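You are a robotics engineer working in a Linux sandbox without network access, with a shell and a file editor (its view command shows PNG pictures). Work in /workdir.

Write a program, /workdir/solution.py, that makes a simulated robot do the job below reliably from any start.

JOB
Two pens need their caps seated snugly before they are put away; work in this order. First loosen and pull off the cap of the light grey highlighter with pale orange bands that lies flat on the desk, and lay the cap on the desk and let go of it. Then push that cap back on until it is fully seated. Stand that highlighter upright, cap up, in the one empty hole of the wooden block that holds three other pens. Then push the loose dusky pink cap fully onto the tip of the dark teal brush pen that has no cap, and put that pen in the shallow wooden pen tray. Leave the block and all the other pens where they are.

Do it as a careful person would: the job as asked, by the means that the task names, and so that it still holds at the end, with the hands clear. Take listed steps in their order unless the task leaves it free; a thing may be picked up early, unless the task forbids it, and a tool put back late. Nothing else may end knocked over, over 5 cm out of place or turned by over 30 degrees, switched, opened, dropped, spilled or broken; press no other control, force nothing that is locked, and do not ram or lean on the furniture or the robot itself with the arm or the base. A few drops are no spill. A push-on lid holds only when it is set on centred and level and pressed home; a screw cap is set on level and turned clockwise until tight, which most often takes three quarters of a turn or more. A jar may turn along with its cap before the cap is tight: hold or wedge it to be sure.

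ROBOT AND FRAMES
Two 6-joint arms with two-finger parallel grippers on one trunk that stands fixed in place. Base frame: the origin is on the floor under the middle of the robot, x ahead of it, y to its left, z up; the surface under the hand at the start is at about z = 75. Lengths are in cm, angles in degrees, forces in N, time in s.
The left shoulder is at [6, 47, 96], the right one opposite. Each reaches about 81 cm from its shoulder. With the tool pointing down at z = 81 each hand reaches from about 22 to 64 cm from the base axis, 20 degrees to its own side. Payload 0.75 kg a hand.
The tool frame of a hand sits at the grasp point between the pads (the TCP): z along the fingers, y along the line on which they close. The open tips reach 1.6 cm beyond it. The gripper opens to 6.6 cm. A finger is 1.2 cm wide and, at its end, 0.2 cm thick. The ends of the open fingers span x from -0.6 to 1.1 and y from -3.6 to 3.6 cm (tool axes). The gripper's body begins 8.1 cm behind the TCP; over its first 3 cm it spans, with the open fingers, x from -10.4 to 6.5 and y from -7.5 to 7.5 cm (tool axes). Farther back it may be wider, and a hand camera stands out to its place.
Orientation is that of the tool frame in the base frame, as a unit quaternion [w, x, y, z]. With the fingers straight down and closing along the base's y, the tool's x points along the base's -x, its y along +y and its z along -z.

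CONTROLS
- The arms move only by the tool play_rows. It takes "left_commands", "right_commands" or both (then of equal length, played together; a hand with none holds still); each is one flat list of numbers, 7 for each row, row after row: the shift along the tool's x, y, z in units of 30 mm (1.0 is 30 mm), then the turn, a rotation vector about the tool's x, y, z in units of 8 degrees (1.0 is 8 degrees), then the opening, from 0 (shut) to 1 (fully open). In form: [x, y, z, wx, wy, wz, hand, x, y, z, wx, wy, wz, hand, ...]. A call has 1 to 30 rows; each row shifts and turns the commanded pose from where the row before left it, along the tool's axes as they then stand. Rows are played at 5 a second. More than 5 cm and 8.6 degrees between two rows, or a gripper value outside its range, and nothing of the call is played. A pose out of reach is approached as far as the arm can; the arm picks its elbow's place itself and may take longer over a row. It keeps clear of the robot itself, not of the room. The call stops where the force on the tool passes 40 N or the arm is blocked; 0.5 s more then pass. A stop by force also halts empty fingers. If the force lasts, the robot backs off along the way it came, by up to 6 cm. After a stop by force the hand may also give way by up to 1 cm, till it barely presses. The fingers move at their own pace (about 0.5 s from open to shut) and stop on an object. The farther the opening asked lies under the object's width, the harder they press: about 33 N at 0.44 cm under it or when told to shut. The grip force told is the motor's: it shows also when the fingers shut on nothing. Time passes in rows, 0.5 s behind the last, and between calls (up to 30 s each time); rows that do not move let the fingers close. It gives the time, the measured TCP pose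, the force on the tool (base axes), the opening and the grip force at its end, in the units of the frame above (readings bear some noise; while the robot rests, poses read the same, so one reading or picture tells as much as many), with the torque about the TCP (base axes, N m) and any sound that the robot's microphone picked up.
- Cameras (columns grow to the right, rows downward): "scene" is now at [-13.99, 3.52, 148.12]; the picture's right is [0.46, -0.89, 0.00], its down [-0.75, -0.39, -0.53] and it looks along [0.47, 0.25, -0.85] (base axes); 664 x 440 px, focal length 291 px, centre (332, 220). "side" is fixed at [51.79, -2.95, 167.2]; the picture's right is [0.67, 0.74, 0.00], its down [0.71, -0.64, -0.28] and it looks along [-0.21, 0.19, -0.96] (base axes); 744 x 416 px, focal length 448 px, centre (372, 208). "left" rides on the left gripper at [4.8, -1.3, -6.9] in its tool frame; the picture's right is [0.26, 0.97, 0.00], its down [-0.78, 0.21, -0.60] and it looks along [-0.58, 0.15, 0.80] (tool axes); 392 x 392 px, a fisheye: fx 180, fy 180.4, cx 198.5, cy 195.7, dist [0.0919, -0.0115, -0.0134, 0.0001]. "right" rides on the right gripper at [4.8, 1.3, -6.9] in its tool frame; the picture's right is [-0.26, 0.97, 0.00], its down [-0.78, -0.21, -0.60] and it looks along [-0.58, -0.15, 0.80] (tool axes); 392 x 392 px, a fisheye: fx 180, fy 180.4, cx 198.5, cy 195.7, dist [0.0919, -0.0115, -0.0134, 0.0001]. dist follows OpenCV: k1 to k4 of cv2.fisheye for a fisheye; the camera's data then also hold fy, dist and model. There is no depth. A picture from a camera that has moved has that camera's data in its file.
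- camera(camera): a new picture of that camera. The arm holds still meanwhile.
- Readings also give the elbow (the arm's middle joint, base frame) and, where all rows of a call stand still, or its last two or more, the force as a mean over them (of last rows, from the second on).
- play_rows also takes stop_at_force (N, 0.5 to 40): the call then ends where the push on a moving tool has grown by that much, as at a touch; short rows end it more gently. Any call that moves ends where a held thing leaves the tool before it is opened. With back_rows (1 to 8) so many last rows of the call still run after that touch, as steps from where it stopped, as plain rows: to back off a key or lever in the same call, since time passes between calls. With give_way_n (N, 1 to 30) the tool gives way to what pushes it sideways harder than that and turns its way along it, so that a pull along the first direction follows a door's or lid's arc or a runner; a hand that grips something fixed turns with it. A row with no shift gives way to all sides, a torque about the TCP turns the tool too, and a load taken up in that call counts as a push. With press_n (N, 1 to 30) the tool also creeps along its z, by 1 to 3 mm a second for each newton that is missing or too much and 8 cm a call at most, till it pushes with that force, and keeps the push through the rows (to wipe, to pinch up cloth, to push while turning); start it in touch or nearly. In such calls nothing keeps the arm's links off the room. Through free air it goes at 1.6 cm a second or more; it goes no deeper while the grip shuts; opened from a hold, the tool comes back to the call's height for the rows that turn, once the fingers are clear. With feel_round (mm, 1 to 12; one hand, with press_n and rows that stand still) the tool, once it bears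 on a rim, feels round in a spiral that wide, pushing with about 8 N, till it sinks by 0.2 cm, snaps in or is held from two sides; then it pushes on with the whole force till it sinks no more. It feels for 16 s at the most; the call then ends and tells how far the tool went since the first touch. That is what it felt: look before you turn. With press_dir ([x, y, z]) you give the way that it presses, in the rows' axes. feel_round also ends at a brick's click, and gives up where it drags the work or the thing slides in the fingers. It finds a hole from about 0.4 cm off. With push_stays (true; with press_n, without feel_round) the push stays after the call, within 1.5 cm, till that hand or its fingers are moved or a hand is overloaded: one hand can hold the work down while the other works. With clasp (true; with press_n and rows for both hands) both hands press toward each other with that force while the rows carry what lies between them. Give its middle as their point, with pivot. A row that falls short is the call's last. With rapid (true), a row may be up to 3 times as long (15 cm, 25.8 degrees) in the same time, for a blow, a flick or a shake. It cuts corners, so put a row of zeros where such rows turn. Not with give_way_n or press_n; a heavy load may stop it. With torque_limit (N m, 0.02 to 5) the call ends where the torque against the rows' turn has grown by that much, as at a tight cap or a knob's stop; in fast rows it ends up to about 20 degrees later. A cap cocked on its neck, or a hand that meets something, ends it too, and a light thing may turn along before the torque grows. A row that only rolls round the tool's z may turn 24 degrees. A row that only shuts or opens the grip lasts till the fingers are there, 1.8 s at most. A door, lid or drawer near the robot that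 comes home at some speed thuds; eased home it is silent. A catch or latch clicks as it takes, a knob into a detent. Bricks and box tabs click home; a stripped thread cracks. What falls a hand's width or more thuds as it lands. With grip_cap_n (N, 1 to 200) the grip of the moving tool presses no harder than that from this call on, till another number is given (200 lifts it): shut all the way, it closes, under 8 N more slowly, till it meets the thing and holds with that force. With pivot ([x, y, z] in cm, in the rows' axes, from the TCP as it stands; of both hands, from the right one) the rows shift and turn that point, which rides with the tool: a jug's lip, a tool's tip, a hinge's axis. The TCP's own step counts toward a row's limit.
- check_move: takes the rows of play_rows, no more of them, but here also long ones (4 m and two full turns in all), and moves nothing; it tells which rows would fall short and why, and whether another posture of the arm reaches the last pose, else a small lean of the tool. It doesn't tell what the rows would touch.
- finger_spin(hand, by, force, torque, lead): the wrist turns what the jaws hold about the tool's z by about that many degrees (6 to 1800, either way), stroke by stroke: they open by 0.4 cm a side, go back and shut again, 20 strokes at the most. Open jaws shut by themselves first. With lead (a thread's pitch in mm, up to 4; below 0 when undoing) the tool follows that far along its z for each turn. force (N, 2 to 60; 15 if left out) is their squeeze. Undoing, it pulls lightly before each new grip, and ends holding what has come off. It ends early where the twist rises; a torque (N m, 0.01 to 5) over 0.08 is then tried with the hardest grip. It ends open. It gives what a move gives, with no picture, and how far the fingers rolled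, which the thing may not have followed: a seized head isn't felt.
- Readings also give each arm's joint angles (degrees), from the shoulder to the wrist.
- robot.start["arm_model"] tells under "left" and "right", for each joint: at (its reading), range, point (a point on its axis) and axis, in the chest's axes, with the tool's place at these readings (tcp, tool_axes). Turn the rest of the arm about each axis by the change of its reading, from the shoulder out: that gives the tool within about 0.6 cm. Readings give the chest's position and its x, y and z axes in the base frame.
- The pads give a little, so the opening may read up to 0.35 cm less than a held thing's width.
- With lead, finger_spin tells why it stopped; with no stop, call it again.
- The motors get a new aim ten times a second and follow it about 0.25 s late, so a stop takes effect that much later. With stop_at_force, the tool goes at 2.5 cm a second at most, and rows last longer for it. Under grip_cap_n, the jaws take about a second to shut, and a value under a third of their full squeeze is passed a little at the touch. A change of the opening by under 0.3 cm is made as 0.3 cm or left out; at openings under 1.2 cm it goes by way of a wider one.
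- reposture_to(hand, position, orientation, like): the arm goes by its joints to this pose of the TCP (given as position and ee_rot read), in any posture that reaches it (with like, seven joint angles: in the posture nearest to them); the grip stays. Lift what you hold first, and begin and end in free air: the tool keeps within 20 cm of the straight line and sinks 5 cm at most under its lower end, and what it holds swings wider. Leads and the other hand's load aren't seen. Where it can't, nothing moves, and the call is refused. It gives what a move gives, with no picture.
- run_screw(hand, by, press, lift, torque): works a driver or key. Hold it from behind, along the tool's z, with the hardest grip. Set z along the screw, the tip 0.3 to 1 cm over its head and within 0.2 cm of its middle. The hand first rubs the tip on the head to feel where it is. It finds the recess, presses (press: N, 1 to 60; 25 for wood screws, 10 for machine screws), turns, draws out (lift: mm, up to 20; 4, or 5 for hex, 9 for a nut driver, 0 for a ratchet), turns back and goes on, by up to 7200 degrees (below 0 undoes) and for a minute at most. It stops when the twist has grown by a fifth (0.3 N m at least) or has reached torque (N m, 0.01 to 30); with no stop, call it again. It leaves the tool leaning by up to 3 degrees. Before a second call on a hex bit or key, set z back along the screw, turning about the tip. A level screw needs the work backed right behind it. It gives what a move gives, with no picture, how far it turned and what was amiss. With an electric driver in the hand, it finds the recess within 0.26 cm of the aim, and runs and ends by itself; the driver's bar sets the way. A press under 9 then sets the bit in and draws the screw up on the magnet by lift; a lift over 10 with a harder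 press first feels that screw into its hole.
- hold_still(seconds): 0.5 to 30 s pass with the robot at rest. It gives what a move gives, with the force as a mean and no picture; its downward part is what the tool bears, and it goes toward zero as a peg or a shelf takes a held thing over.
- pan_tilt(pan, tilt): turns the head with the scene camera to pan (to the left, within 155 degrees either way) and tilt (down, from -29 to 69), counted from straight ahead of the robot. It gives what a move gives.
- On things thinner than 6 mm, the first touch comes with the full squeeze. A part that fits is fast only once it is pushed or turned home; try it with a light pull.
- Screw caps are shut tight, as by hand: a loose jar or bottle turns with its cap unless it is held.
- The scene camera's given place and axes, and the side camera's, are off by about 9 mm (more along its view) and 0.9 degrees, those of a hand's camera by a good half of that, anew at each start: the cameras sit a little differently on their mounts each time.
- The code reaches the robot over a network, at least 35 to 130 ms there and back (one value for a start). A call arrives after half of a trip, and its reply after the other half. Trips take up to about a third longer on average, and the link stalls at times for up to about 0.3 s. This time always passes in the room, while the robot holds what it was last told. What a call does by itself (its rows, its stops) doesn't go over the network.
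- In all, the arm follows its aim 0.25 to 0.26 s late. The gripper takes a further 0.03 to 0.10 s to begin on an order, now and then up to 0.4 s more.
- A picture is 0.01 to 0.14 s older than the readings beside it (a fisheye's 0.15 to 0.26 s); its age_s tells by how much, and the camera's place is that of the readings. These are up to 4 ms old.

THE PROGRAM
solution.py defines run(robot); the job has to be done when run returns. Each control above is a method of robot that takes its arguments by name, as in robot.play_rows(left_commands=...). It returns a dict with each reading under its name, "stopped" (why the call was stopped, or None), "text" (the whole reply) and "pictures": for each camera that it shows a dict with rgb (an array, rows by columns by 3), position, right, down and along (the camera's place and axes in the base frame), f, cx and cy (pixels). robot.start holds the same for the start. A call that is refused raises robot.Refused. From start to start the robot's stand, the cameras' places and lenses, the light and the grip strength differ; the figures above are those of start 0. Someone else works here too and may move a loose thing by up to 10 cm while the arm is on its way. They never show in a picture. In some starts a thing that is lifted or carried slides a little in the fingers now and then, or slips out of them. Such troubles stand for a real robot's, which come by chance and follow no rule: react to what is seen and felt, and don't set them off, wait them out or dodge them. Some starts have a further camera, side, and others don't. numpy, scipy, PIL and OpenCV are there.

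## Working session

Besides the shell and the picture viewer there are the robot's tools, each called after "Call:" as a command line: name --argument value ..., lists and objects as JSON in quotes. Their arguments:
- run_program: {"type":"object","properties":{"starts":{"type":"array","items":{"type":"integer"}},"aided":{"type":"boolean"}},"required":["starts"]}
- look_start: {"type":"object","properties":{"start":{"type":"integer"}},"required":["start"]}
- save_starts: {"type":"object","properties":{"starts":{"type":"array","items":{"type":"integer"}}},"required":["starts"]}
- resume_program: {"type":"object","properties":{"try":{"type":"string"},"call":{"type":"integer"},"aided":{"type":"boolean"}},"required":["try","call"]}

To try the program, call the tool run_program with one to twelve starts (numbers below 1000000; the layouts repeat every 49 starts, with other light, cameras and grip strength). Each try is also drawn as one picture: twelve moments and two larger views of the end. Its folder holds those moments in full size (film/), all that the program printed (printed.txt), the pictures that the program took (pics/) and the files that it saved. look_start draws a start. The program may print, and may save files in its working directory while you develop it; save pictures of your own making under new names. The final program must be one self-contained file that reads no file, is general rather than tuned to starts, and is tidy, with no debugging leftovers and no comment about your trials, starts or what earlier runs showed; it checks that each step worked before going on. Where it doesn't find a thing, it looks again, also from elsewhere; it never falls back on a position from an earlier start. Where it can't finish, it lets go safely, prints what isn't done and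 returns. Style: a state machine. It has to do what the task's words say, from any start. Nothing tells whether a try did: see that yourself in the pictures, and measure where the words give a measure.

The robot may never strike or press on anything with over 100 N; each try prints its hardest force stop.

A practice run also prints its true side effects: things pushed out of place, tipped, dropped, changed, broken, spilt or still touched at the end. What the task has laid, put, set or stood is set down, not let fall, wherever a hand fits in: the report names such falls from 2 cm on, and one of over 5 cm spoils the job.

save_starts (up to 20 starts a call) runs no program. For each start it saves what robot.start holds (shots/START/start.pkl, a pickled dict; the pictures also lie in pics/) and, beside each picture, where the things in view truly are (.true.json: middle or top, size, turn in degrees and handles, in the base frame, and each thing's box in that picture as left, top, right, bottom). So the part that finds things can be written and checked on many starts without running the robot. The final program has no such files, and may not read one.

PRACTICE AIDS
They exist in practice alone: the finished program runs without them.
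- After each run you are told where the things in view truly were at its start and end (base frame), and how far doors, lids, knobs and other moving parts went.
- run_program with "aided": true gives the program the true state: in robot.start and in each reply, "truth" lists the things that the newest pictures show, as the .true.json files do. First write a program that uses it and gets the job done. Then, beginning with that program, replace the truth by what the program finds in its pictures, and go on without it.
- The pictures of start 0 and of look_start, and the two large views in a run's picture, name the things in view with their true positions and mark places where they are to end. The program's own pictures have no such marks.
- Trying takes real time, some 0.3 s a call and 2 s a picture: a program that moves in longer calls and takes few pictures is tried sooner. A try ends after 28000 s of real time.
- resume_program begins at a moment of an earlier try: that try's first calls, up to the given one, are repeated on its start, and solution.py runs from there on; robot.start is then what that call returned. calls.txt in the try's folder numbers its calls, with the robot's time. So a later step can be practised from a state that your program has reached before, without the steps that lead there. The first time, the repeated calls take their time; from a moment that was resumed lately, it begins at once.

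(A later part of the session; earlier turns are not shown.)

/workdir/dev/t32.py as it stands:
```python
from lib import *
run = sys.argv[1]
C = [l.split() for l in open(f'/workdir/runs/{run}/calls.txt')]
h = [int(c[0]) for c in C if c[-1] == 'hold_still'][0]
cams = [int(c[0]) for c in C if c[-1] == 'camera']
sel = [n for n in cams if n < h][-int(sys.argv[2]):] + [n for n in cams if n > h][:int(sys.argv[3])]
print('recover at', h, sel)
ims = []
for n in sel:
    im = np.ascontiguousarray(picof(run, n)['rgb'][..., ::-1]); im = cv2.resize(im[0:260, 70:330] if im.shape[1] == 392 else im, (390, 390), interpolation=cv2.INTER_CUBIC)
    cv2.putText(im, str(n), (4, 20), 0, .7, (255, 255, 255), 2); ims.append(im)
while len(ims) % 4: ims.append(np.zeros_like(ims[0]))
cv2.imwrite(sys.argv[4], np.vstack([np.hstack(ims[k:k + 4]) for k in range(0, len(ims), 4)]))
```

View /workdir/m.png

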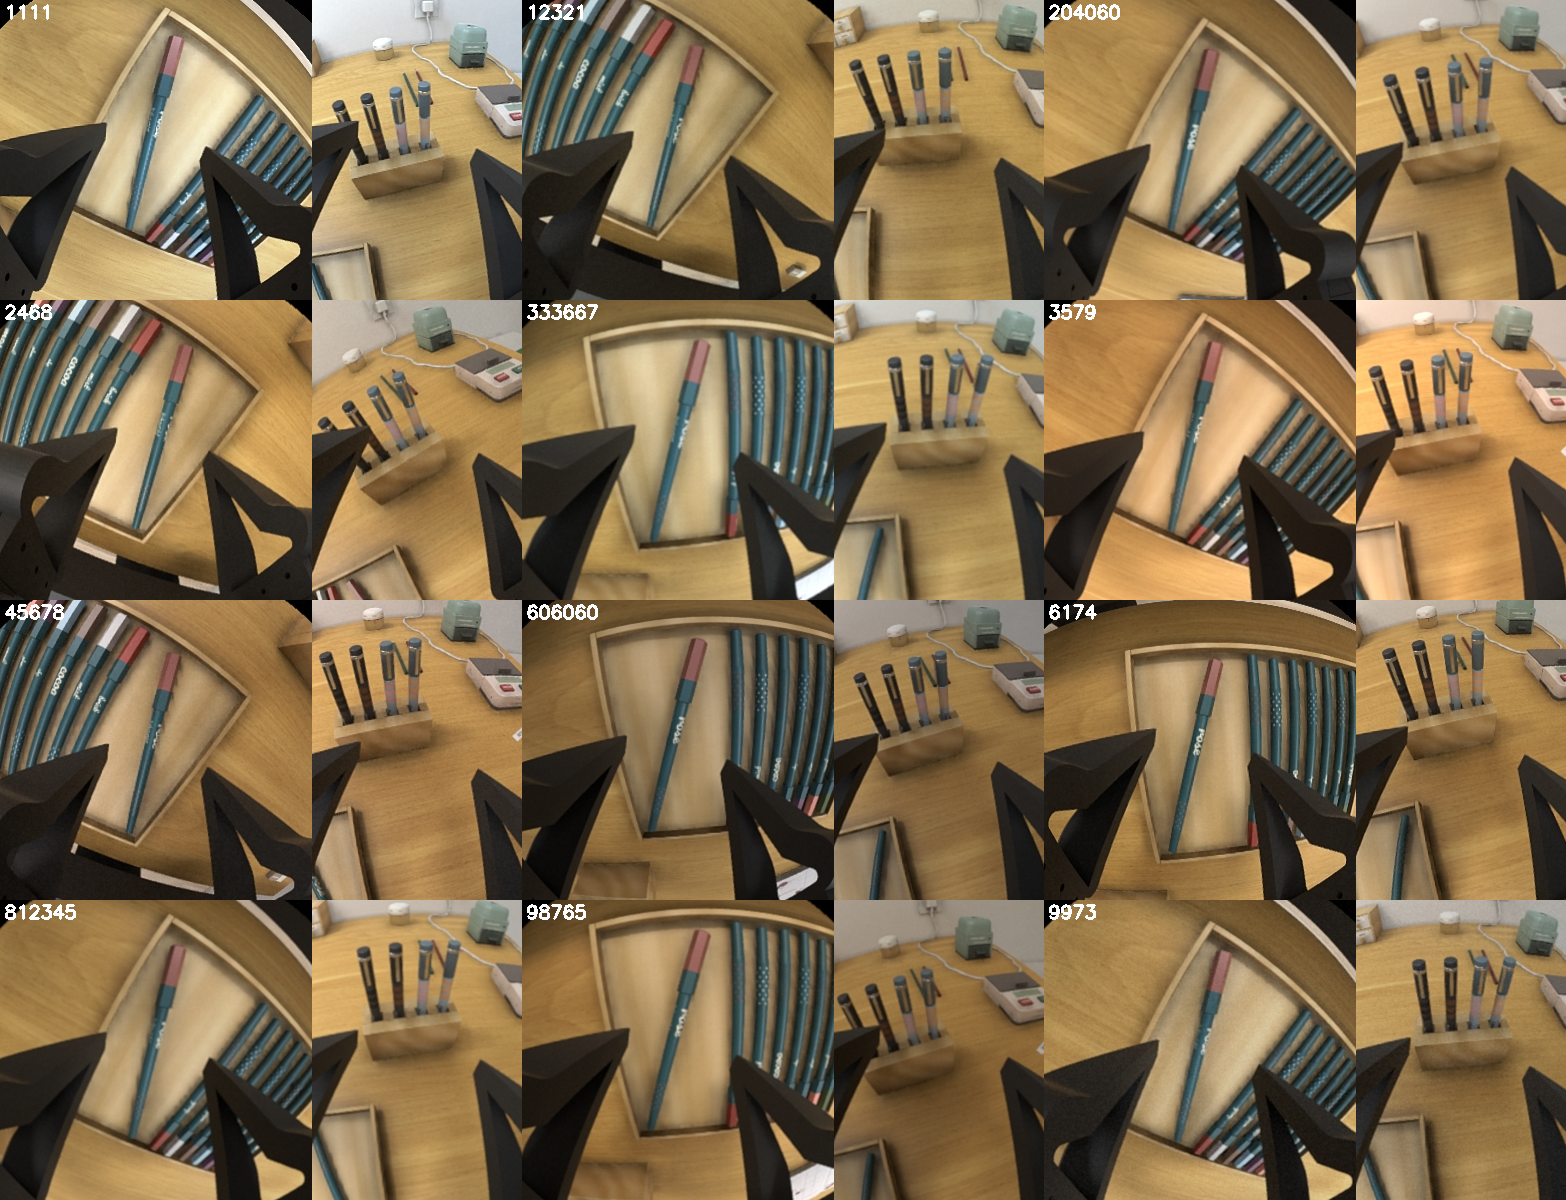

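```bash
cd /workdir/dev; export OMP_NUM_THREADS=1; python t32.py 041_start12321 6 2 /workdir/m.png; python t32.py 041_start606060 10 2 /workdir/m2.png; grep -n hold_still ../runs/041_start12321/calls.txt ../runs/041_start606060/calls.txt; cat p_put.py
```

```text
recover at 99 [61, 77, 79, 83, 86, 92, 120, 123]
recover at 254 [238, 239, 242, 243, 245, 246, 249, 250, 252, 253, 274, 277]
../runs/041_start12321/calls.txt:99:99 230.4 s hold_still
../runs/041_start12321/calls.txt:296:296 560.7 s hold_still
../runs/041_start606060/calls.txt:254:254 521.2 s hold_still


# ---------------------------------------------------------------- putting the pens away

STANDING_GRASP = Grasp((-2.0,), -1, (28, 22))
BLOCK_FAR, BLOCK_NEAR = (1.8, 1.8, 1.2, 3, 3, 5), (0.5, 0.5, 0.5, 2, 2, 2)
TRAY_FAR, TRAY_NEAR = (1.6, 1.0, 0.3, 2, 2, 3), (0.5, 0.5, 0.2, 2, 2, 2)
HOLDER_SLACK = (0.5, 0.5, 0.02, 0.2, 0.2, 3)


class Standing:
    """One hand stands the highlighter in the block's empty hole while the other one's camera watches from the side."""

    def __init__(self, hands, arm):
        self.hands, self.rig, self.desk = hands, hands.rig, hands.desk
        self.pen, self.arm, self.watcher = hands.desk.marker, arm, hands.rig.other(arm)
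        self.behind = None  # the direction from which the hand comes

    def pen_at(self, above):
        """The pen upright, with its foot so far over the hole's mouth."""
        return Pose(self.desk.mouth() + (above - self.pen.shape.back) * UP, turning(EX, UP))

    def hand_at(self, above, behind):
        return upright(self.pen_at(above), behind) * self.pen.hold.inverse()

    def misfit(self):
        """The pen against the hole: cm that its foot is over the mouth, cm aside at the mouth, degrees of tilt."""
        pen, mouth = self.arm.hand * self.pen.hold, self.desk.mouth()
        foot = pen.point(self.pen.shape.back * EX)
        nearest = pen.point(max(self.pen.shape.back, pen.local(mouth)[0]) * EX)
        return foot[2] - mouth[2], norm((nearest - mouth)[:2]), angle_between(pen.R[:, 0], UP)

    def plan(self):
        def ease(behind):
            return min(self.hands.ease(self.arm, self.hand_at(above, behind), 3.6) for above in (4, 0, -HOLE_DEPTH))

        free_end = self.desk.block.pose.R[:, 0] * np.sign(self.desk.hole)
        worth, self.behind = best_of((ease(way) + 4 * way @ free_end, way) for way in map(heading, range(0, 360, 10)))
        if worth < 0:
            raise Trouble("the hole is out of reach")

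    def watch(self):
        """Takes the other hand's camera to where it sees the hole across the first one's line of sight."""
        arm, best = self.watcher, (-np.inf, None)
        self.plan()
        others = np.vstack([self.arm.balls(self.arm.chain.posture(self.hand_at(above, self.behind)))
                            for above in (4, -HOLE_DEPTH)])
        for turn, spin in product((-110, -95, -80, -65, 65, 80, 95, 110), range(-60, 61, 20)):
            way = rotation(UP * rad(turn)) @ -self.behind * np.cos(rad(38)) - UP * np.sin(rad(38))
            right = unit(np.cross(way, UP))
            axes = np.column_stack([right, np.cross(way, right), way]) @ rotation(UP * rad(spin)) @ rotation(EX * -0.4)
            goal = Pose(self.desk.mouth() + 3 * UP - 20 * way, axes) * arm.mount.inverse()
            ease = self.hands.ease(arm, goal, 6.6)
            if ease > 0:
                balls = arm.balls(arm.chain.posture(goal), 6.6)
                room = min(ball_gap(balls, others), self.rig.room(balls), 5)
                cost = 0.2 * abs(abs(turn) - 90) + 0.08 * abs(spin) + self.hands.whim()
                best = best_of([best, (ease + 6 * room - cost, goal)])
        if best[1] is None:
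            raise Trouble("the hole cannot be watched")
        self.rig.grip(arm, 6.6)
        self.rig.travel(arm, best[1])
        self.observe([arm], BLOCK_FAR)

    def observe(self, arms, slack):
        """Looks at the block, and with the holding hand also at the pen."""
        look, block = Look(self.rig, *arms), self.desk.block
        body = Body(block.pose, HOLDER_SLACK)
        look.see_holder(self.watcher, block, body, slack)
        if self.arm in arms:
            depth = -self.misfit()[0]
            showing = self.pen.above_hole(depth)
            look.see_holder(self.arm, block, body, slack, 0.15 if depth > 0 else 0.3)
            look.see(self.watcher, showing, look.loads[self.arm], NEAR, 0.25, self.pen.name)
            look.see(self.arm, showing, look.loads[self.arm], (0.2, 0.08, 0.2, 0, 1, 1))
        look.keep()
        block.pose = body.pose
        self.rig.boxes = self.desk.boxes()
        return look

    def insert(self):
        """Lowers the pen into the hole by sight, going on only while it is in line."""
        rig, arm, both = self.rig, self.arm, [self.watcher, self.arm]
        self.plan()
        rig.travel(arm, self.hand_at(3.5, self.behind).shifted(2.5 * self.behind))
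        self.observe(both, BLOCK_FAR)
        wanted = clear = 0.9
        for _ in range(18):
            rig.move({arm: self.hand_at(wanted, self.behind)}, 0.1, 2 if wanted > 0 else 1, wanted > 0)
            self.observe(both, BLOCK_NEAR)
            above, aside, tilt = self.misfit()
            if above < 0.65 - HOLE_DEPTH and aside < 0.5:
                return
            if aside > 0.5 or (wanted < 0 and above > -0.3):
                wanted = clear
            elif wanted < 0 or (aside < 0.12 and tilt < 2.5):
                wanted = max(min(wanted, above) - 2.05, 0.2 - HOLE_DEPTH)
        raise Trouble(f"the {self.pen.name} does not go into the hole")

    def lift_out(self):
        """Lifts the pen clear of the block, if it is in or at the hole."""
        above, aside, _ = self.misfit()
        if above < 2 and aside < 2.5:
            self.rig.move({self.arm: self.arm.hand.shifted((2.5 - above) * UP)}, free=False)

    def let_go(self):
        """Opens the hand, draws it back, and checks that the pen stands."""
        arm = self.arm
        self.rig.play({arm: [arm.rest(arm.q)]})
        arm.load, self.pen.last_place = None, self.desk.mouth()
        self.rig.grip(arm, 3.6)
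        self.rig.move({arm: arm.hand.shifted(6 * self.behind + 2 * UP)}, free=False)
        if not self.stands():
            raise Trouble(f"the {self.pen.name} does not stand in the hole")

    def stands(self):
        """Whether the watching camera shows the pen in the hole, all the way down and with its cap on."""
        view, home = self.observe([self.watcher], BLOCK_NEAR).views[self.watcher], self.pen_at(-HOLE_DEPTH)
        score, pose = view.climb(self.pen.above_hole(HOLE_DEPTH), home, (0.3, 0.2, 0.2, 0, 2, 2))
        return score > 0.4 and norm(pose.p - home.p) < 1.0


class Laying:
    """One hand lays the brush pen on the free part of the tray's floor, by sight of the rim."""

    def __init__(self, hands, arm):
        self.hands, self.rig, self.desk = hands, hands.rig, hands.desk
        self.pen, self.arm, self.tray = hands.desk.brush, arm, hands.desk.tray.pose

    def leeway(self, pose):
        """How far the pen, at a pose in the tray's frame, is from the walls at its ends and from what is beside it."""
        points = self.pen.balls(pose)[:, :2]
        beside = min(points[:, 1].min() - self.desk.lane[0], self.desk.lane[1] - points[:, 1].max())
        return TRAY_HALF[0] - np.abs(points[:, 0]).max() - 0.5 * abs(pose.R[1, 0]), beside - self.pen.shape.radius

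    def plan(self):
        """A pose for the pen in the tray's frame. Lying a little aslant, it has more room at its ends."""
        middle, best = (0, self.desk.lane.mean(), TRAY_FLOOR - TRAY_RIM + self.pen.shape.radius), (-np.inf, None)
        for slant, turn in product(range(-22, 23, 2), (0, 180)):
            pose = slid(level(middle, slant + turn), -self.pen.shape.centre[0])
            ends, beside = self.leeway(pose)
            ease = self.hands.ease(self.arm, self.tray * pose * self.pen.hold.inverse())
            if beside > 0.5 and ease > 1:
                best = best_of([best, (min(ends, beside - 0.2) + 0.01 * ease + 0.02 * self.hands.whim(), pose)])
        if best[1] is None:
            raise Trouble("the tray has no free place in reach")
        return best[1]

    def observe(self, far):
        """Looks at the rim around the free lane. From afar, the search starts at several places across the tray."""
        look, tray = Look(self.rig, self.arm), self.desk.tray
        slack, sweep = (TRAY_FAR, (0, -1.5, 1.5, -3, 3)) if far else (TRAY_NEAR, (0,))
        score, seen = best_of(look.views[self.arm].climb(tray.shape, self.tray.shifted(by * self.tray.R[:, 1]), slack)
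                              for by in sweep)
        if score < 0.29:
            raise Trouble("the tray does not show where it should be")
        body = Body(self.tray, (*slack[:2], *HOLDER_SLACK[2:]))
        look.add(self.arm, tray.shape, body, seen)
        if self.arm.load:
            look.see_load(self.arm)
        look.keep()
        self.tray = body.pose
        return look

    def lay(self):
        """Comes down by sight, and lets go only where it feels the floor and not the rim."""
        rig, arm, pen, place = self.rig, self.arm, self.pen, self.plan()

        def hand_at(above):
            return (self.tray * place).shifted(above * UP) * pen.hold.inverse()

        rig.travel(arm, hand_at(7.0), hand_at(0))
        for _ in range(2):
            for above in (4.2, 2.8, 1.8, 1.5):
                self.observe(far=above > 2)
                rig.move({arm: hand_at(above)}, 0.15, 2)
            if self.hands.lower(arm, self.tray * place) < 1.0:
                self.hands.release(arm, self.tray * place)
                return self.check()
            rig.move({arm: hand_at(7.0)}, free=False)
        raise Trouble(f"the {pen.name} does not go down into the tray")

    def check(self):
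        """From above the tray: that the capped pen lies within its walls."""
        pen = self.pen
        look, body = self.observe(far=True), Body(pen.pose, (1, 1, 0.3, 0, 3, 5))
        look.see(self.arm, pen.shape, body, (1, 1, 0.3, 0, 2, 4), 0.45, pen.name)
        pen.pose = body.pose
        pen.last_place = pen.middle
        if not inside(pen.balls(pen.pose)[:, :3], self.tray, TRAY_HALF + 0.2).all():
            raise Trouble(f"the {pen.name} lies on the tray's rim")
```

View /workdir/m.png

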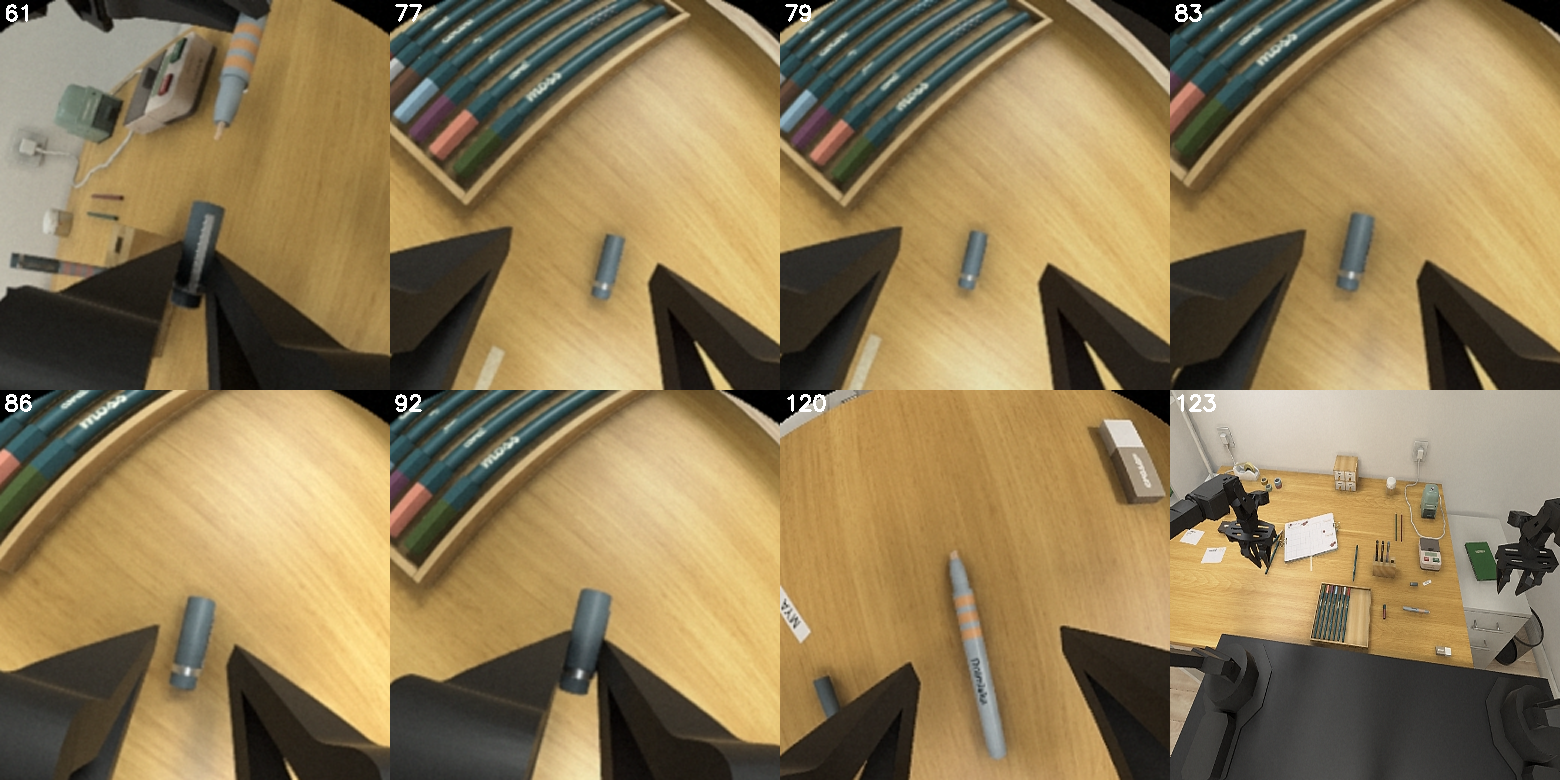

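View /workdir/m2.png

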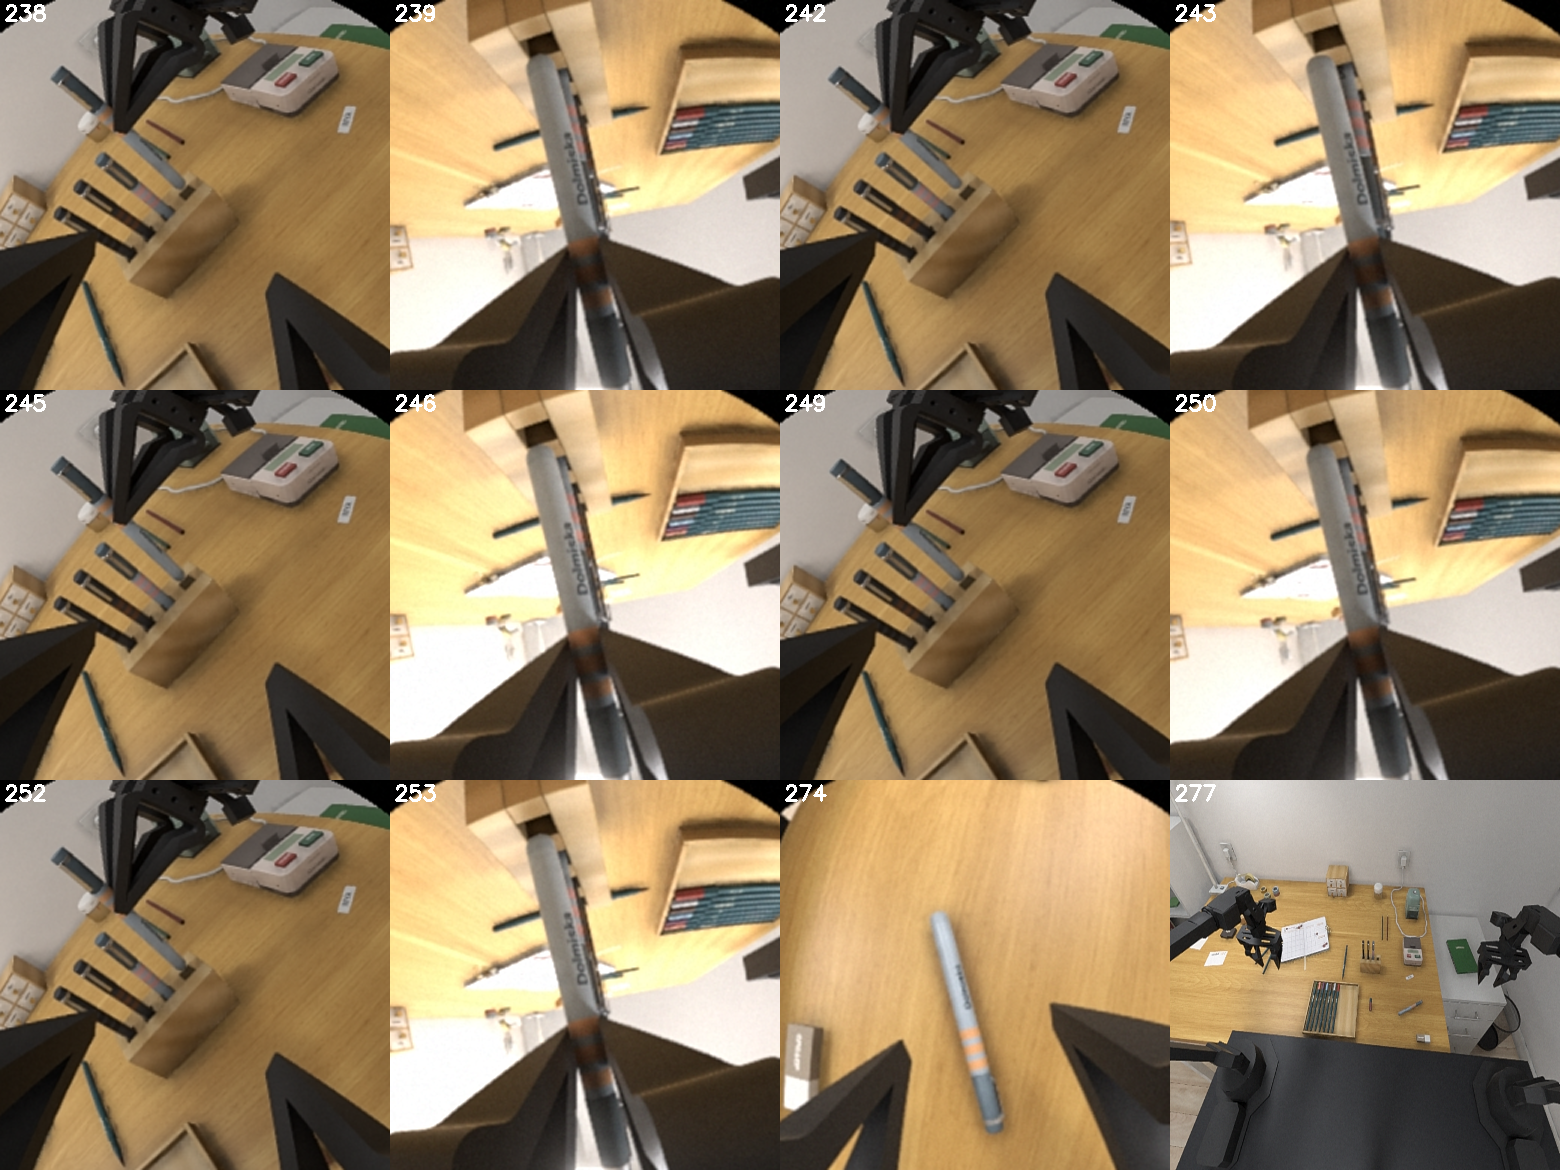

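```bash
cd /workdir/dev; cat t38.py; cat lib.py; sed -n 185,256p ../runs/041_start606060/calls.txt | awk '{printf "%s:%s ", $1, $4}'; echo; cat p_work.py
```

```text
from lib import *
from types import SimpleNamespace as NS
from functools import lru_cache
class Arm2:
    hand = property(lambda s: s.pose * s.bias)
@lru_cache(None)
def index(run):
    calls = [int(l.split()[0]) for l in open(f'/workdir/runs/{run}/calls.txt') if l.split()[-1] == 'camera']
    fs = sorted((f for f in glob.glob(f'/workdir/runs/{run}/pics/*.png') if not os.path.basename(f).startswith('000')), key=lambda f: int(os.path.basename(f).split('_')[0]))
    return {n: f[:-4] for n, f in zip(calls, fs)}
def parked(run, side): return [f for f in index(run).values() if f.endswith(side)][0]
def sessions(run):
    cams = [(n, f.split('_')[-1]) for n, f in index(run).items()]
    out, k = [], 0
    while k < len(cams) - 1:
        seq, k0 = [], k
        while k < len(cams) - 1 and cams[k + 1][0] == cams[k][0] + 1 and {cams[k][1], cams[k + 1][1]} == set(SIDES) and (not seq or cams[k][1] == cams[k0][1]):
            seq.append((cams[k][0], cams[k + 1][0])); k += 2
        if len(seq) > 2 and cams[k0 - 1][1] != cams[k0][1] and [t for _, t in cams[k0 - 4:k0]] == [cams[k0 - 1][1]] * 4:
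            out.append(dict(run=run, pen_side=cams[k0][1], pairs=seq, before={s: [n for n, t in cams[:k0] if t == s][-1] for s in SIDES}))
        if not seq: k += 1
    return out
ST = start(0); NOM = {s: tool(ST, s).inverse() * campose(ST['pictures'][s]) for s in SIDES}
def replay(s, each):
    run, pics, arms = s['run'], {}, {}
    rig = NS(robot=NS(camera=lambda camera: {'pictures': pics}))
    desk = Desk(); pen = desk.marker if s['pen_side'] == 'right' else desk.brush; pen.capped = False
    def show(arm, n):
        pics[arm.side] = filepic(index(run)[n]); arm.pose = campose(pics[arm.side]) * NOM[arm.side].inverse()
    for side, n0 in zip(SIDES, (2, 4)):
        a = arms[side] = Arm2(); a.side, a.mount, a.bias = side, NOM[side], HERE
        calibrate(a, [(filepic(f'/workdir/runs/{run}/pics/000_{side}'), 6.6), (filepic(parked(run, side)), 6.6)])
        t = a.load = pen if side == s['pen_side'] else pen.cap
        a.width = 2 * t.shape.radius - 0.1
        show(a, s['before'][side])
        lean = np.degrees(np.arcsin(abs(a.pose.R[2, 0])))
        t.hold = t.first_hold = centred(hold_for(t.grasp.places[0], t.grasp.facing, lean), 0.1)
        for _ in range(2):
            look = Look(rig, a); look.see_load(a); look.keep()
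        a.bias = HERE
    pen_arm = arms[s['pen_side']]; cap_arm = [a for a in arms.values() if a is not pen_arm][0]
    rig.other = lambda arm: cap_arm
    c = Capping(NS(rig=rig), pen, pen_arm); looks = []
    keep = Look.keep
    def kept(self): looks.append(self); keep(self)
    Look.keep = kept
    try:
        for k, (n1, n2) in enumerate(s['pairs']):
            show(pen_arm, n1); show(cap_arm, n2)
            try: r = c.observe(FAR, False) if k == 0 else c.observe()
            except Trouble as e: print(n1, e); break
            each(c, k, n1, r, looks[-1])
    finally: Look.keep = keep
def draw(look, arm, text, Z=3):
    view = look.views[arm]
    im = cv2.resize(np.ascontiguousarray(view.rgb[..., ::-1].astype(np.uint8)), None, fx=Z, fy=Z, interpolation=cv2.INTER_CUBIC)
    for S in look.sights:
        if S.view is not view: continue
        for p, g in zip(S.outline(S.body.place())[1], np.sqrt(S.weights / S.shape.weight)):
            a = tuple(np.round(((p + .5) * Z - .5) * 16).clip(-1e5, 1e5).astype(int).tolist())
            cv2.circle(im, a, 22, (0, int(255 * min(1, 2 * g)), int(255 * min(1, 2 - 2 * g))), -1, cv2.LINE_AA, 4)
    x = 110 if arm.side == 'right' else 165
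    im = im[25 * Z:165 * Z, x * Z:(x + 100) * Z].copy(); cv2.putText(im, text, (4, 20), 0, .6, (255, 255, 255), 2); return im
if __name__ == '__main__':
    s = sessions(sys.argv[1])[int(sys.argv[2])]; ims = []
    def each(c, k, n, r, look):
        pen, cap = c.poses(); m = pen.local(cap.p)
        print(n, np.array(r), m[1:], [round(S.view.rate(S.shape, S.body.place()), 2) for S in look.sights], *(f"| {t.hold.local(PINCH)[[0, 2]]} {np.degrees(np.arcsin(abs(t.hold.R[2, 0]))):.0f}" for t in (c.pen, c.cap)))
        ims.append(np.vstack([draw(look, a, str(n)) for a in (c.pen_arm, c.cap_arm)]))
    replay(s, each)
    sel = [ims[int(k)] for k in sys.argv[3:]] or ims[:5]
    cv2.imwrite('/workdir/m.png', np.hstack(sel))
import sys, os, pickle, json, glob, time
for f in os.environ.get('PARTS', 'p_geom p_arm p_see p_shape p_find p_work p_cap p_put p_job').split():
    exec(compile(open(f'/workdir/dev/{f}.py').read(), f + '.py', 'exec'))
np.set_printoptions(precision=2, suppress=True, linewidth=200)
from mont import mont
def tool(rep, side):
    w, x, y, z = rep[side + '_ee_rot']; return Pose(rep[side + '_position'], Rotation.from_quat([x, y, z, w]).as_matrix())
def campose(p):
    return Pose(p['position'], Rotation.from_matrix(np.array([p['right'], p['down'], p['along']]).T).as_matrix())
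def shots(folder):
    """(n, side, picture, last readings, truth)"""
    st, log = pickle.load(open(f'/workdir/runs/{folder}/log.pkl', 'rb'))
    last = st; out = [(0, c, p, st, {t['name']: t for t in st.get('truth', [])}) for c, p in st['pictures'].items()]
    for n, name, kw, rep in log:
        if 'left_position' in rep: last = rep
        for c, p in rep.get('pictures', {}).items(): out.append((n, c, p, last, {t['name']: t for t in rep.get('truth', [])}))
    return out
def start(s): return pickle.load(open(f'/workdir/shots/{s}/start.pkl', 'rb'))
def overlay(view, items, Z=3, reach=2.5, crop=None, text=''):
    im = cv2.resize(np.ascontiguousarray(view.rgb[..., ::-1].astype(np.uint8)), None, fx=Z, fy=Z, interpolation=cv2.INTER_CUBIC)
    cs, _ = cv2.findContours(cv2.resize((view.clear > .5).astype(np.uint8), None, fx=Z, fy=Z, interpolation=cv2.INTER_NEAREST), cv2.RETR_LIST, cv2.CHAIN_APPROX_NONE)
    cv2.drawContours(im, cs, -1, (200, 120, 0), 1)
    allp = []
    for shape, pose in items:
        S = Sight(view, shape, Body(pose)); S.measure(pose, reach); px = S.outline(pose)[1]; allp.append(px)
        for p, t, g in zip(px, S.targets, np.sqrt(S.weights / shape.weight)):
            a = tuple(np.round(((p + .5) * Z - .5) * 16).clip(-1e5, 1e5).astype(int).tolist()); b = tuple(np.round(((t + .5) * Z - .5) * 16).clip(-1e5, 1e5).astype(int).tolist())
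            if g > .25: cv2.line(im, a, b, (255, 0, 255), 1, cv2.LINE_AA, 4)
            cv2.circle(im, a, 20, (0, int(255 * min(1, 2 * g)), int(255 * min(1, 2 - 2 * g))), -1, cv2.LINE_AA, 4)
    if crop:
        allp = np.vstack(allp); c = (np.clip(allp, 0, np.array(view.rgb.shape[1::-1])).max(0) + np.clip(allp, 0, np.array(view.rgb.shape[1::-1])).min(0)) / 2 * Z
        im = cv2.getRectSubPix(im, (int(crop[0] * Z), int(crop[1] * Z)), (float(round(c[0])) + .5, float(round(c[1])) + .5))
    cv2.putText(im, text, (4, 14), 0, .45, (0, 0, 0), 3); cv2.putText(im, text, (4, 14), 0, .45, (255, 255, 255), 1)
    return im
def filepic(path):
    p = json.load(open(path + '.json')); p['rgb'] = np.ascontiguousarray(cv2.imread(path + '.png')[..., ::-1]); return p
I0 = Pose([0, 0, 0], np.eye(3))
_cal = {}
def mount(s, side):
    if (s, side) not in _cal:
        st = start(s) if isinstance(s, int) else pickle.load(open(f'/workdir/runs/{s}/log.pkl', 'rb'))[0]
        p = st['pictures'][side]; m = tool(st, side).inverse() * campose(p)
        v = View(p, Body(m)); b = Body(I0, [.5, .5, .5, .3, .3, .3]); S = Sight(v, fingertips(st[side + '_gripper_width']), b)
        S.measure(v.climb(S.shape, I0, [.5, .5, .5, .3, .3, .3])[1], 2.5); fit([S]); _cal[s, side] = b.pose.inverse() * m
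    return _cal[s, side]
def rectify(view, pose, x0, x1, S=60, half=1.0):
    e = pose.local(view.camera.place().p); t = unit(np.cross(EX, e))
    xs = np.arange(x0, x1, 1 / S); ys = np.arange(-half, half, 1 / S)
    P = pose.point(xs[None, :, None] * EX + ys[:, None, None] * t)
    im = cv2.remap(np.ascontiguousarray(view.rgb[..., ::-1].astype(np.uint8)), view.pixels(P).astype(np.float32), None, cv2.INTER_CUBIC)
    return im
def drawprof(im, rod, x0, S=60, half=1.0):
    im = im.copy()
    for a, b, r0, r1, c in rod.pieces:
        for sg in (1, -1): cv2.line(im, (int((a - x0) * S), int((half + sg * r0) * S)), (int((b - x0) * S), int((half + sg * r1) * S)), (0, 255, 0), 1)
        cv2.line(im, (int((a - x0) * S), int((half + r0) * S)), (int((a - x0) * S), int((half + r0) * S) + 8), (0, 255, 0), 1)
    for k in range(int(np.ceil(x0)), int(x0 + im.shape[1] / S) + 1):
        cv2.line(im, (int((k - x0) * S), 0), (int((k - x0) * S), 8), (0, 0, 0), 1); cv2.putText(im, str(k), (int((k - x0) * S) + 2, 14), 0, .4, (0, 0, 0), 1)
    return im
def tagged(folder):
    st, log = pickle.load(open(f'/workdir/runs/{folder}/log.pkl', 'rb')); last = st; out = {}
    for n, name, kw, rep in log:
        if 'left_position' in rep: last = rep
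        if name == 'camera': out[kw.get('tag', n), kw['camera']] = (rep['pictures'][kw['camera']], last)
    return out

def handview(s, p, last, c, slack=(1,1,.6,3,3,3)):
    hand = Body(tool(last, c), slack); v = View(p, Body(mount(s, c), parent=hand)); w = last[c + '_gripper_width']
    for sign in (1, -1):
        H = (FINGER_HULL + [0, w / 2, 0]) * [1, sign, 1]; v.hide(hand.pose.point(H))
    return v, hand
def picof(run, n):
    calls = [int(l.split()[0]) for l in open(f'/workdir/runs/{run}/calls.txt') if l.split()[-1] == 'camera']
    fs = sorted((f for f in glob.glob(f'/workdir/runs/{run}/pics/*.png') if not os.path.basename(f).startswith('000')), key=lambda f: int(os.path.basename(f).split('_')[0]))
    return filepic(fs[calls.index(n)][:-4])
185:camera 186:camera 187:play_rows 188:play_rows 189:camera 190:camera 191:play_rows 192:play_rows 193:camera 194:camera 195:play_rows 196:play_rows 197:camera 198:camera 199:play_rows 200:play_rows 201:camera 202:camera 203:play_rows 204:play_rows 205:camera 206:camera 207:play_rows 208:camera 209:camera 210:play_rows 211:play_rows 212:camera 213:camera 214:play_rows 215:play_rows 216:camera 217:camera 218:play_rows 219:play_rows 220:camera 221:camera 222:play_rows 223:play_rows 224:camera 225:camera 226:play_rows 227:play_rows 228:camera 229:camera 230:play_rows 231:camera 232:camera 233:play_rows 234:play_rows 235:camera 236:camera 237:play_rows 238:camera 239:camera 240:play_rows 241:play_rows 242:camera 243:camera 244:play_rows 245:camera 246:camera 247:play_rows 248:play_rows 249:camera 250:camera 251:play_rows 252:camera 253:camera 254:hold_still 255:play_rows 256:play_rows 


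# ---------------------------------------------------------------- looking with the hands

HAND_SLACK, HOLD_SLACK = (0.8, 0.8, 0.8, 3, 3, 3), (0.4, 0.08, 0.15, 0, 3, 1.2)
FAR, NEAR, IN_HAND = (1.8, 1.8, 1.2, 0, 4, 5), (0.7, 0.6, 0.6, 0, 3, 3), (0.9, 0.08, 0.2, 0, 5, 1.2)
SURE = 0.6  # the share of its outline that a thing has to show before it is picked up


class Look:
    """Pictures from hand cameras, and the hands and their loads as bodies that the pictures place."""

    def __init__(self, rig, *arms):
        self.hands = {arm: Body(arm.hand, HAND_SLACK) for arm in arms}
        self.views, self.loads, self.sights = {}, {}, []
        for arm in arms:
            picture = rig.robot.camera(camera=arm.side)["pictures"][arm.side]
            self.views[arm] = View(picture, Body(arm.mount, parent=self.hands[arm]))
            for sign in (1, -1):
                self.views[arm].hide(arm.hand.point((FINGER_HULL + EY * arm.width / 2) * [1, sign, 1]))
            if arm.load:
                self.loads[arm] = self.held(arm.load, self.hands[arm])

    @staticmethod
    def held(thing, hand):
        """A held thing as a body. It may slide in the fingers, but tends to keep the angle at which it was taken."""
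        grip = Body(slid(thing.first_hold, thing.first_hold.local(PINCH)[0]), HOLD_SLACK, hand)
        pinched = thing.hold.local(PINCH)[0]
        grip.pose = slid(thing.hold, pinched)
        return Body(slid(HERE, -pinched), parent=grip)

    def add(self, arm, shape, body, seen):
        """Fits all bodies anew, with a shape that shows in one hand's picture as if it were at a pose."""
        sight = Sight(self.views[arm], shape, body)
        sight.measure(seen, 2.5)
        self.sights.append(sight)
        fit(self.sights)

    def see(self, arm, shape, body, slack, least=0.0, name=None):
        """Looks for a shape about its body, and adds it if it shows so well. One with a name has to."""
        score, seen = self.views[arm].climb(shape, body.place(), slack)
        if score >= least:
            self.add(arm, shape, body, seen)
        elif name:
            raise Trouble(f"the {name} does not show where it should be")
        return score >= least

    def see_holder(self, arm, holder, body, slack, least=0.3):
        holder.known = False
        holder.known = self.see(arm, holder.shape, body, slack, least, holder.name)

    def see_load(self, arm, shape=None):
        return self.see(arm, shape or arm.load.shape, self.loads[arm], IN_HAND, 0.25, arm.load.name)

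    def keep(self):
        """Takes over what the pictures have shown of the hands and their holds."""
        for arm, hand in self.hands.items():
            arm.bias = arm.pose.inverse() * hand.pose
            if arm.load:
                arm.load.hold = upright(hand.pose.inverse() * self.loads[arm].place(), -UP)


def calibrate(arm, sightings):
    """Finds how a hand's camera sits on its mount from the fingertips in its pictures: (picture, opening)."""
    slack = (0.5, 0.5, 0.5, 0.3, 0.3, 0.3)
    tool = Body(HERE, slack)
    sights = [Sight(View(picture, Body(arm.mount)), fingertips(width), tool) for picture, width in sightings]
    for sight in sights:
        sight.measure(sight.view.climb(sight.shape, HERE, slack)[1], 2.5)
    fit(sights)
    arm.mount = tool.pose.inverse() * arm.mount


# ---------------------------------------------------------------- picking up and laying down

def hold_for(place, facing, lean):
    """The pose of a rod in a hand that pinches it at a place along it."""
    axes = grasp_frame(facing * EX, -UP, lean)
    return Pose(place * EX - axes @ PINCH, axes).inverse()


def centred(hold, depth=None):
    """A hold as the shut fingers leave it: midway between them, and maybe at a depth beyond PINCH."""
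    pinched = hold.local(PINCH)[0]
    axis = unit(hold.R[:, 0] * [1, 0, 1])
    middle = hold.point(pinched * EX) * [1, 0, 1]
    pose = upright(Pose(middle, np.column_stack([axis, EY, np.cross(axis, EY)])), -UP)
    return slid(pose if depth is None else Pose(PINCH - depth * pose.R[:, 2], pose.R), -pinched)


Pick = namedtuple("Pick", "ease arm hold roll")


class Hands:
    """Picks things up from the desk and lays them down."""

    def __init__(self, rig, desk):
        self.rig, self.desk = rig, desk
        self.chance, self.failures = np.random.default_rng(0), 0

    def whim(self):
        """A little chance in the choice among good ways, so that a step that has failed is tried another way."""
        return 3.0 * min(self.failures, 2) * self.chance.uniform()

    def ease(self, arm, goal, width=None):
        """How well an arm can take a pose: the degrees left to its limits, less where it comes near something."""
        q = arm.chain.posture(goal)
        if q is None:
            return -90.0
        room = self.rig.room(arm.balls(q, width, loaded=False), but="tray")
        return min(arm.chain.margin(q), 20.0) - 15 * max(0.0, 1.2 - room)

    def plan_pick(self, arm, pose, grasp):
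        """The easiest way to pinch a rod that lies at a pose."""
        best = Pick(-np.inf, arm, None, 0)
        for (rank, place), lean, roll in product(enumerate(grasp.places), grasp.leans, grasp.rolls):
            cost = 2.0 * rank + 0.25 * (28 - lean) + 0.35 * abs(roll) + self.whim()
            if 20 - cost > best.ease:
                hold, rod = hold_for(place, grasp.facing, lean), rolled(upright(pose, UP), roll)
                ease = min(self.ease(arm, rod.shifted(above * rod.R[:, 2]) * (arm.bias * hold).inverse(), width)
                           for above, width in ((0, 2.4), (8, 5.5)))
                worth = min(ease, 8) + 0.2 * ease + 8 - cost
                if ease > 4 and worth > best.ease:
                    best = Pick(worth, arm, hold, roll)
        return best

    @staticmethod
    def match(view, thing):
        """The best match of a thing about its pose, either way round: score, capped, pose as thought, pose as seen."""
        matches = []
        for capped, turned in product(thing.forms if thing.in_doubt else [thing.capped], (False, True)):
            shape, mark = thing.forms[capped]
            thought = thing.pose.turned(rotation(UP * np.pi * turned), thing.middle)
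            score, seen = view.climb(shape, thought, FAR)
            matches.append(((score + view.rate(mark, seen)) / 2 - 0.03 * turned, capped, thought, seen))
        return best_of(matches)

    def recognise(self, arm, thing):
        """From above a thing: checks that it is the right one, and finds how it lies."""
        look = Look(self.rig, arm)
        view = look.views[arm]
        score, capped, thought, seen = self.match(view, thing)
        if score < SURE:
            thing.in_doubt = True
            score, capped, thought, seen = self.match(view, thing)
        if score < SURE:
            thing.wrong_places.append(thing.middle)
            if self.desk.find(thing, view, thing.middle):
                score, capped, thought, seen = self.match(view, thing)
        if score < SURE:
            raise Trouble(f"the {thing.name} does not lie where it was seen")
        thing.capped, thing.in_doubt, thing.wrong_places = capped, False, []
        body = Body(thought, (1.0, 1.0, 0.03, 0, 0.5, 4))
        look.add(arm, thing.shape, body, seen)
        look.keep()
        thing.pose = body.pose
        thing.last_place = thing.middle

    def over(self, thing, pick, above):
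        rod = rolled(upright(thing.pose, UP), pick.roll)
        return rod.shifted(above * rod.R[:, 2]) * pick.hold.inverse()

    def hover(self, thing, pick):
        """Goes over a thing and looks. Tells whether it is as it was thought to be."""
        arm, goal, capped = pick.arm, self.over(thing, pick, 8), thing.capped
        self.rig.grip(arm, 5.5)
        self.rig.travel(arm, goal, self.over(thing, pick, 0))
        self.recognise(arm, thing)
        far, turn = goal.gap(self.over(thing, pick, 8))
        in_reach = arm.chain.margin(arm.chain.posture(self.over(thing, pick, 0) * arm.bias.inverse())) > 3.5
        return far < 3 and turn < 12 and in_reach and capped == thing.capped

    def pinch(self, thing, pick):
        """Comes down on a thing by sight, shuts the fingers with their tips on the desk and lifts it."""
        rig, arm = self.rig, pick.arm
        for above, width in ((3.5, 4.5), (1.3, 2.8)):
            rig.grip(arm, width)
            rig.move({arm: self.over(thing, pick, above)}, 0.25, 2)
            look, body = Look(rig, arm), Body(thing.pose, (0.3, 0.3, 0.03, 0, 0.5, 2))
            look.see(arm, thing.shape, body, NEAR, 0.45, thing.name)
            look.keep()
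            thing.pose = body.pose
        rig.move({arm: self.over(thing, pick, 1.0)}, 0.15, 2)
        rig.move({arm: self.over(thing, pick, -0.1)}, free=False)
        rig.play({arm: [arm.rest(arm.q, -8 * UP)] * 2})
        rig.grip(arm, 0)
        thing.hold = thing.first_hold = centred(arm.hand.inverse() * thing.pose, 0.1)
        thing.pose = None
        if not arm.pinches:
            raise Trouble(f"the fingers missed the {thing.name}")
        arm.load = thing
        rig.move({arm: arm.hand.shifted(4.5 * UP)}, free=False)
        look = Look(rig, arm)
        look.see_load(arm)
        look.keep()

    def any_pick(self, thing):
        """The easiest way for any empty hand to pinch a thing anywhere along its stout part, only to carry it."""
        stout = [piece for piece in thing.shape.pieces if min(piece[2:4]) > 0.45]
        back, front = stout[0][0], stout[-1][1]
        places = (back + front) / 2 + np.array([0, -0.25, 0.25, -0.5, 0.5]) * (front - back - 2)
        pick = best_of(self.plan_pick(arm, thing.pose, Grasp(places, facing, rolls=(0, 10, -10, 18, -18)))
                       for arm in self.rig.arms if not arm.load for facing in (1, -1))
        if pick[0] == -np.inf:
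            thing.wrong_places.append(thing.middle)
            raise Trouble(f"the {thing.name} is out of reach")
        return pick

    def bring_in_reach(self, arm, thing, grasp):
        """Where an arm cannot pinch a thing as it lies, any hand lays it elsewhere."""
        if thing.pose is None:
            raise Trouble(f"the {thing.name} has yet to be found")
        for _ in range(4):
            if self.plan_pick(arm, thing.pose, grasp).hold:
                return
            pick = self.any_pick(thing)
            if self.hover(thing, pick):
                self.pinch(thing, pick)
                self.lay(pick.arm, (arm, grasp))
        raise Trouble(f"the {thing.name} cannot be brought in reach")

    def take(self, arm, thing, grasp=None):
        grasp = grasp or thing.grasp
        for _ in range(4):
            if arm.load is not thing:
                self.bring_in_reach(arm, thing, grasp)
                pick = self.plan_pick(arm, thing.pose, grasp)
                if self.hover(thing, pick):
                    self.pinch(thing, pick)
        if arm.load is not thing:
            raise Trouble(f"the {thing.name} is not as it was seen")

    @staticmethod
    def lose(arm):
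        """Notes that an arm's load has left the fingers."""
        thing, arm.load = arm.load, None
        thing.last_place, thing.in_doubt = (arm.hand * thing.hold).point(thing.shape.centre), True

    def free_place(self, arm, then):
        """A pose on the open desk for an arm's load, from which (arm, grasp) can take it again."""
        thing, other = arm.load, self.rig.other(arm)
        clearance, others, now = self.desk.clearance(), other.balls(other.q), (arm.hand * thing.hold).p
        options = []
        for x, y, turn in product(range(26, 50, 3), range(-30, 50, 3), range(0, 360, 30)):
            pose = slid(level((x, y, DESK + thing.shape.radius), turn), -thing.shape.centre[0])
            room = clearance(thing.balls(pose)).min()
            if room > 3:
                options.append((2 * min(room, 7) - 0.15 * norm(pose.p - now) + self.whim(), pose))
        best = (-np.inf, None)
        for worth, pose in sorted(options, key=lambda option: -option[0]):
            if worth + 20 < best[0] + 4:
                break
            goal = pose * thing.hold.inverse()
            ease = self.ease(arm, goal)
            if ease < 2 or worth + ease < best[0]:
                continue
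            crowded = ball_gap(arm.balls(arm.chain.posture(goal)), others) < 3
            worth += min(ease, self.plan_pick(then[0], pose, then[1]).ease) - 4 * crowded
            best = best_of([best, (worth, pose)])
        if best[1] is None:
            raise Trouble(f"there is no place for the {thing.name}")
        return best[1]

    def lay(self, arm, then=None):
        """Lays an arm's load on the open desk."""
        thing = arm.load
        pose = self.free_place(arm, then or (arm, Grasp((thing.hold.local(PINCH)[0],), np.sign(thing.hold.R[0, 0]))))
        self.rig.travel(arm, pose.shifted(3.5 * UP) * thing.hold.inverse(), pose * thing.hold.inverse())
        self.set_down(arm, pose)
        self.recognise(arm, thing)

    def lay_here(self, arm):
        """Lays an arm's load on whatever is under it."""
        thing = arm.load
        now = arm.hand * thing.hold
        pose = level(np.r_[now.p[:2], DESK + thing.shape.radius], np.degrees(np.arctan2(now.R[1, 0], now.R[0, 0])))
        self.rig.move({arm: Pose(now.p, pose.R) * thing.hold.inverse()}, free=False)
        self.set_down(arm, pose)

    def set_down(self, arm, pose):
        self.lower(arm, pose)
        self.release(arm, pose)

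    def lower(self, arm, pose):
        """Lowers an arm's load till it rests near a pose. Tells how far above that pose it is both seen and read."""
        goal = pose * arm.load.hold.inverse()
        if not self.rig.touch_down(arm, goal, 3.5):
            raise Trouble(f"nothing bears the {arm.load.name}")
        return min(arm.hand.point(PINCH)[2], arm.pose.point(PINCH)[2]) - goal.point(PINCH)[2]

    def release(self, arm, pose):
        """Lets go of a load that rests near a pose, and rises."""
        thing = arm.load
        lying = arm.hand * thing.hold
        arm.bias = arm.pose.inverse() * arm.hand.shifted(UP * (pose.p[2] - lying.point(thing.shape.centre)[2]))
        thing.pose, arm.load = Pose(np.r_[lying.p[:2], pose.p[2]], pose.R), None
        self.rig.grip(arm, arm.width + 1.2)
        self.rig.move({arm: arm.hand.shifted(3 * UP)}, free=False)
        self.rig.grip(arm, 5.5)
        self.rig.move({arm: arm.hand.shifted(3 * UP)})
```

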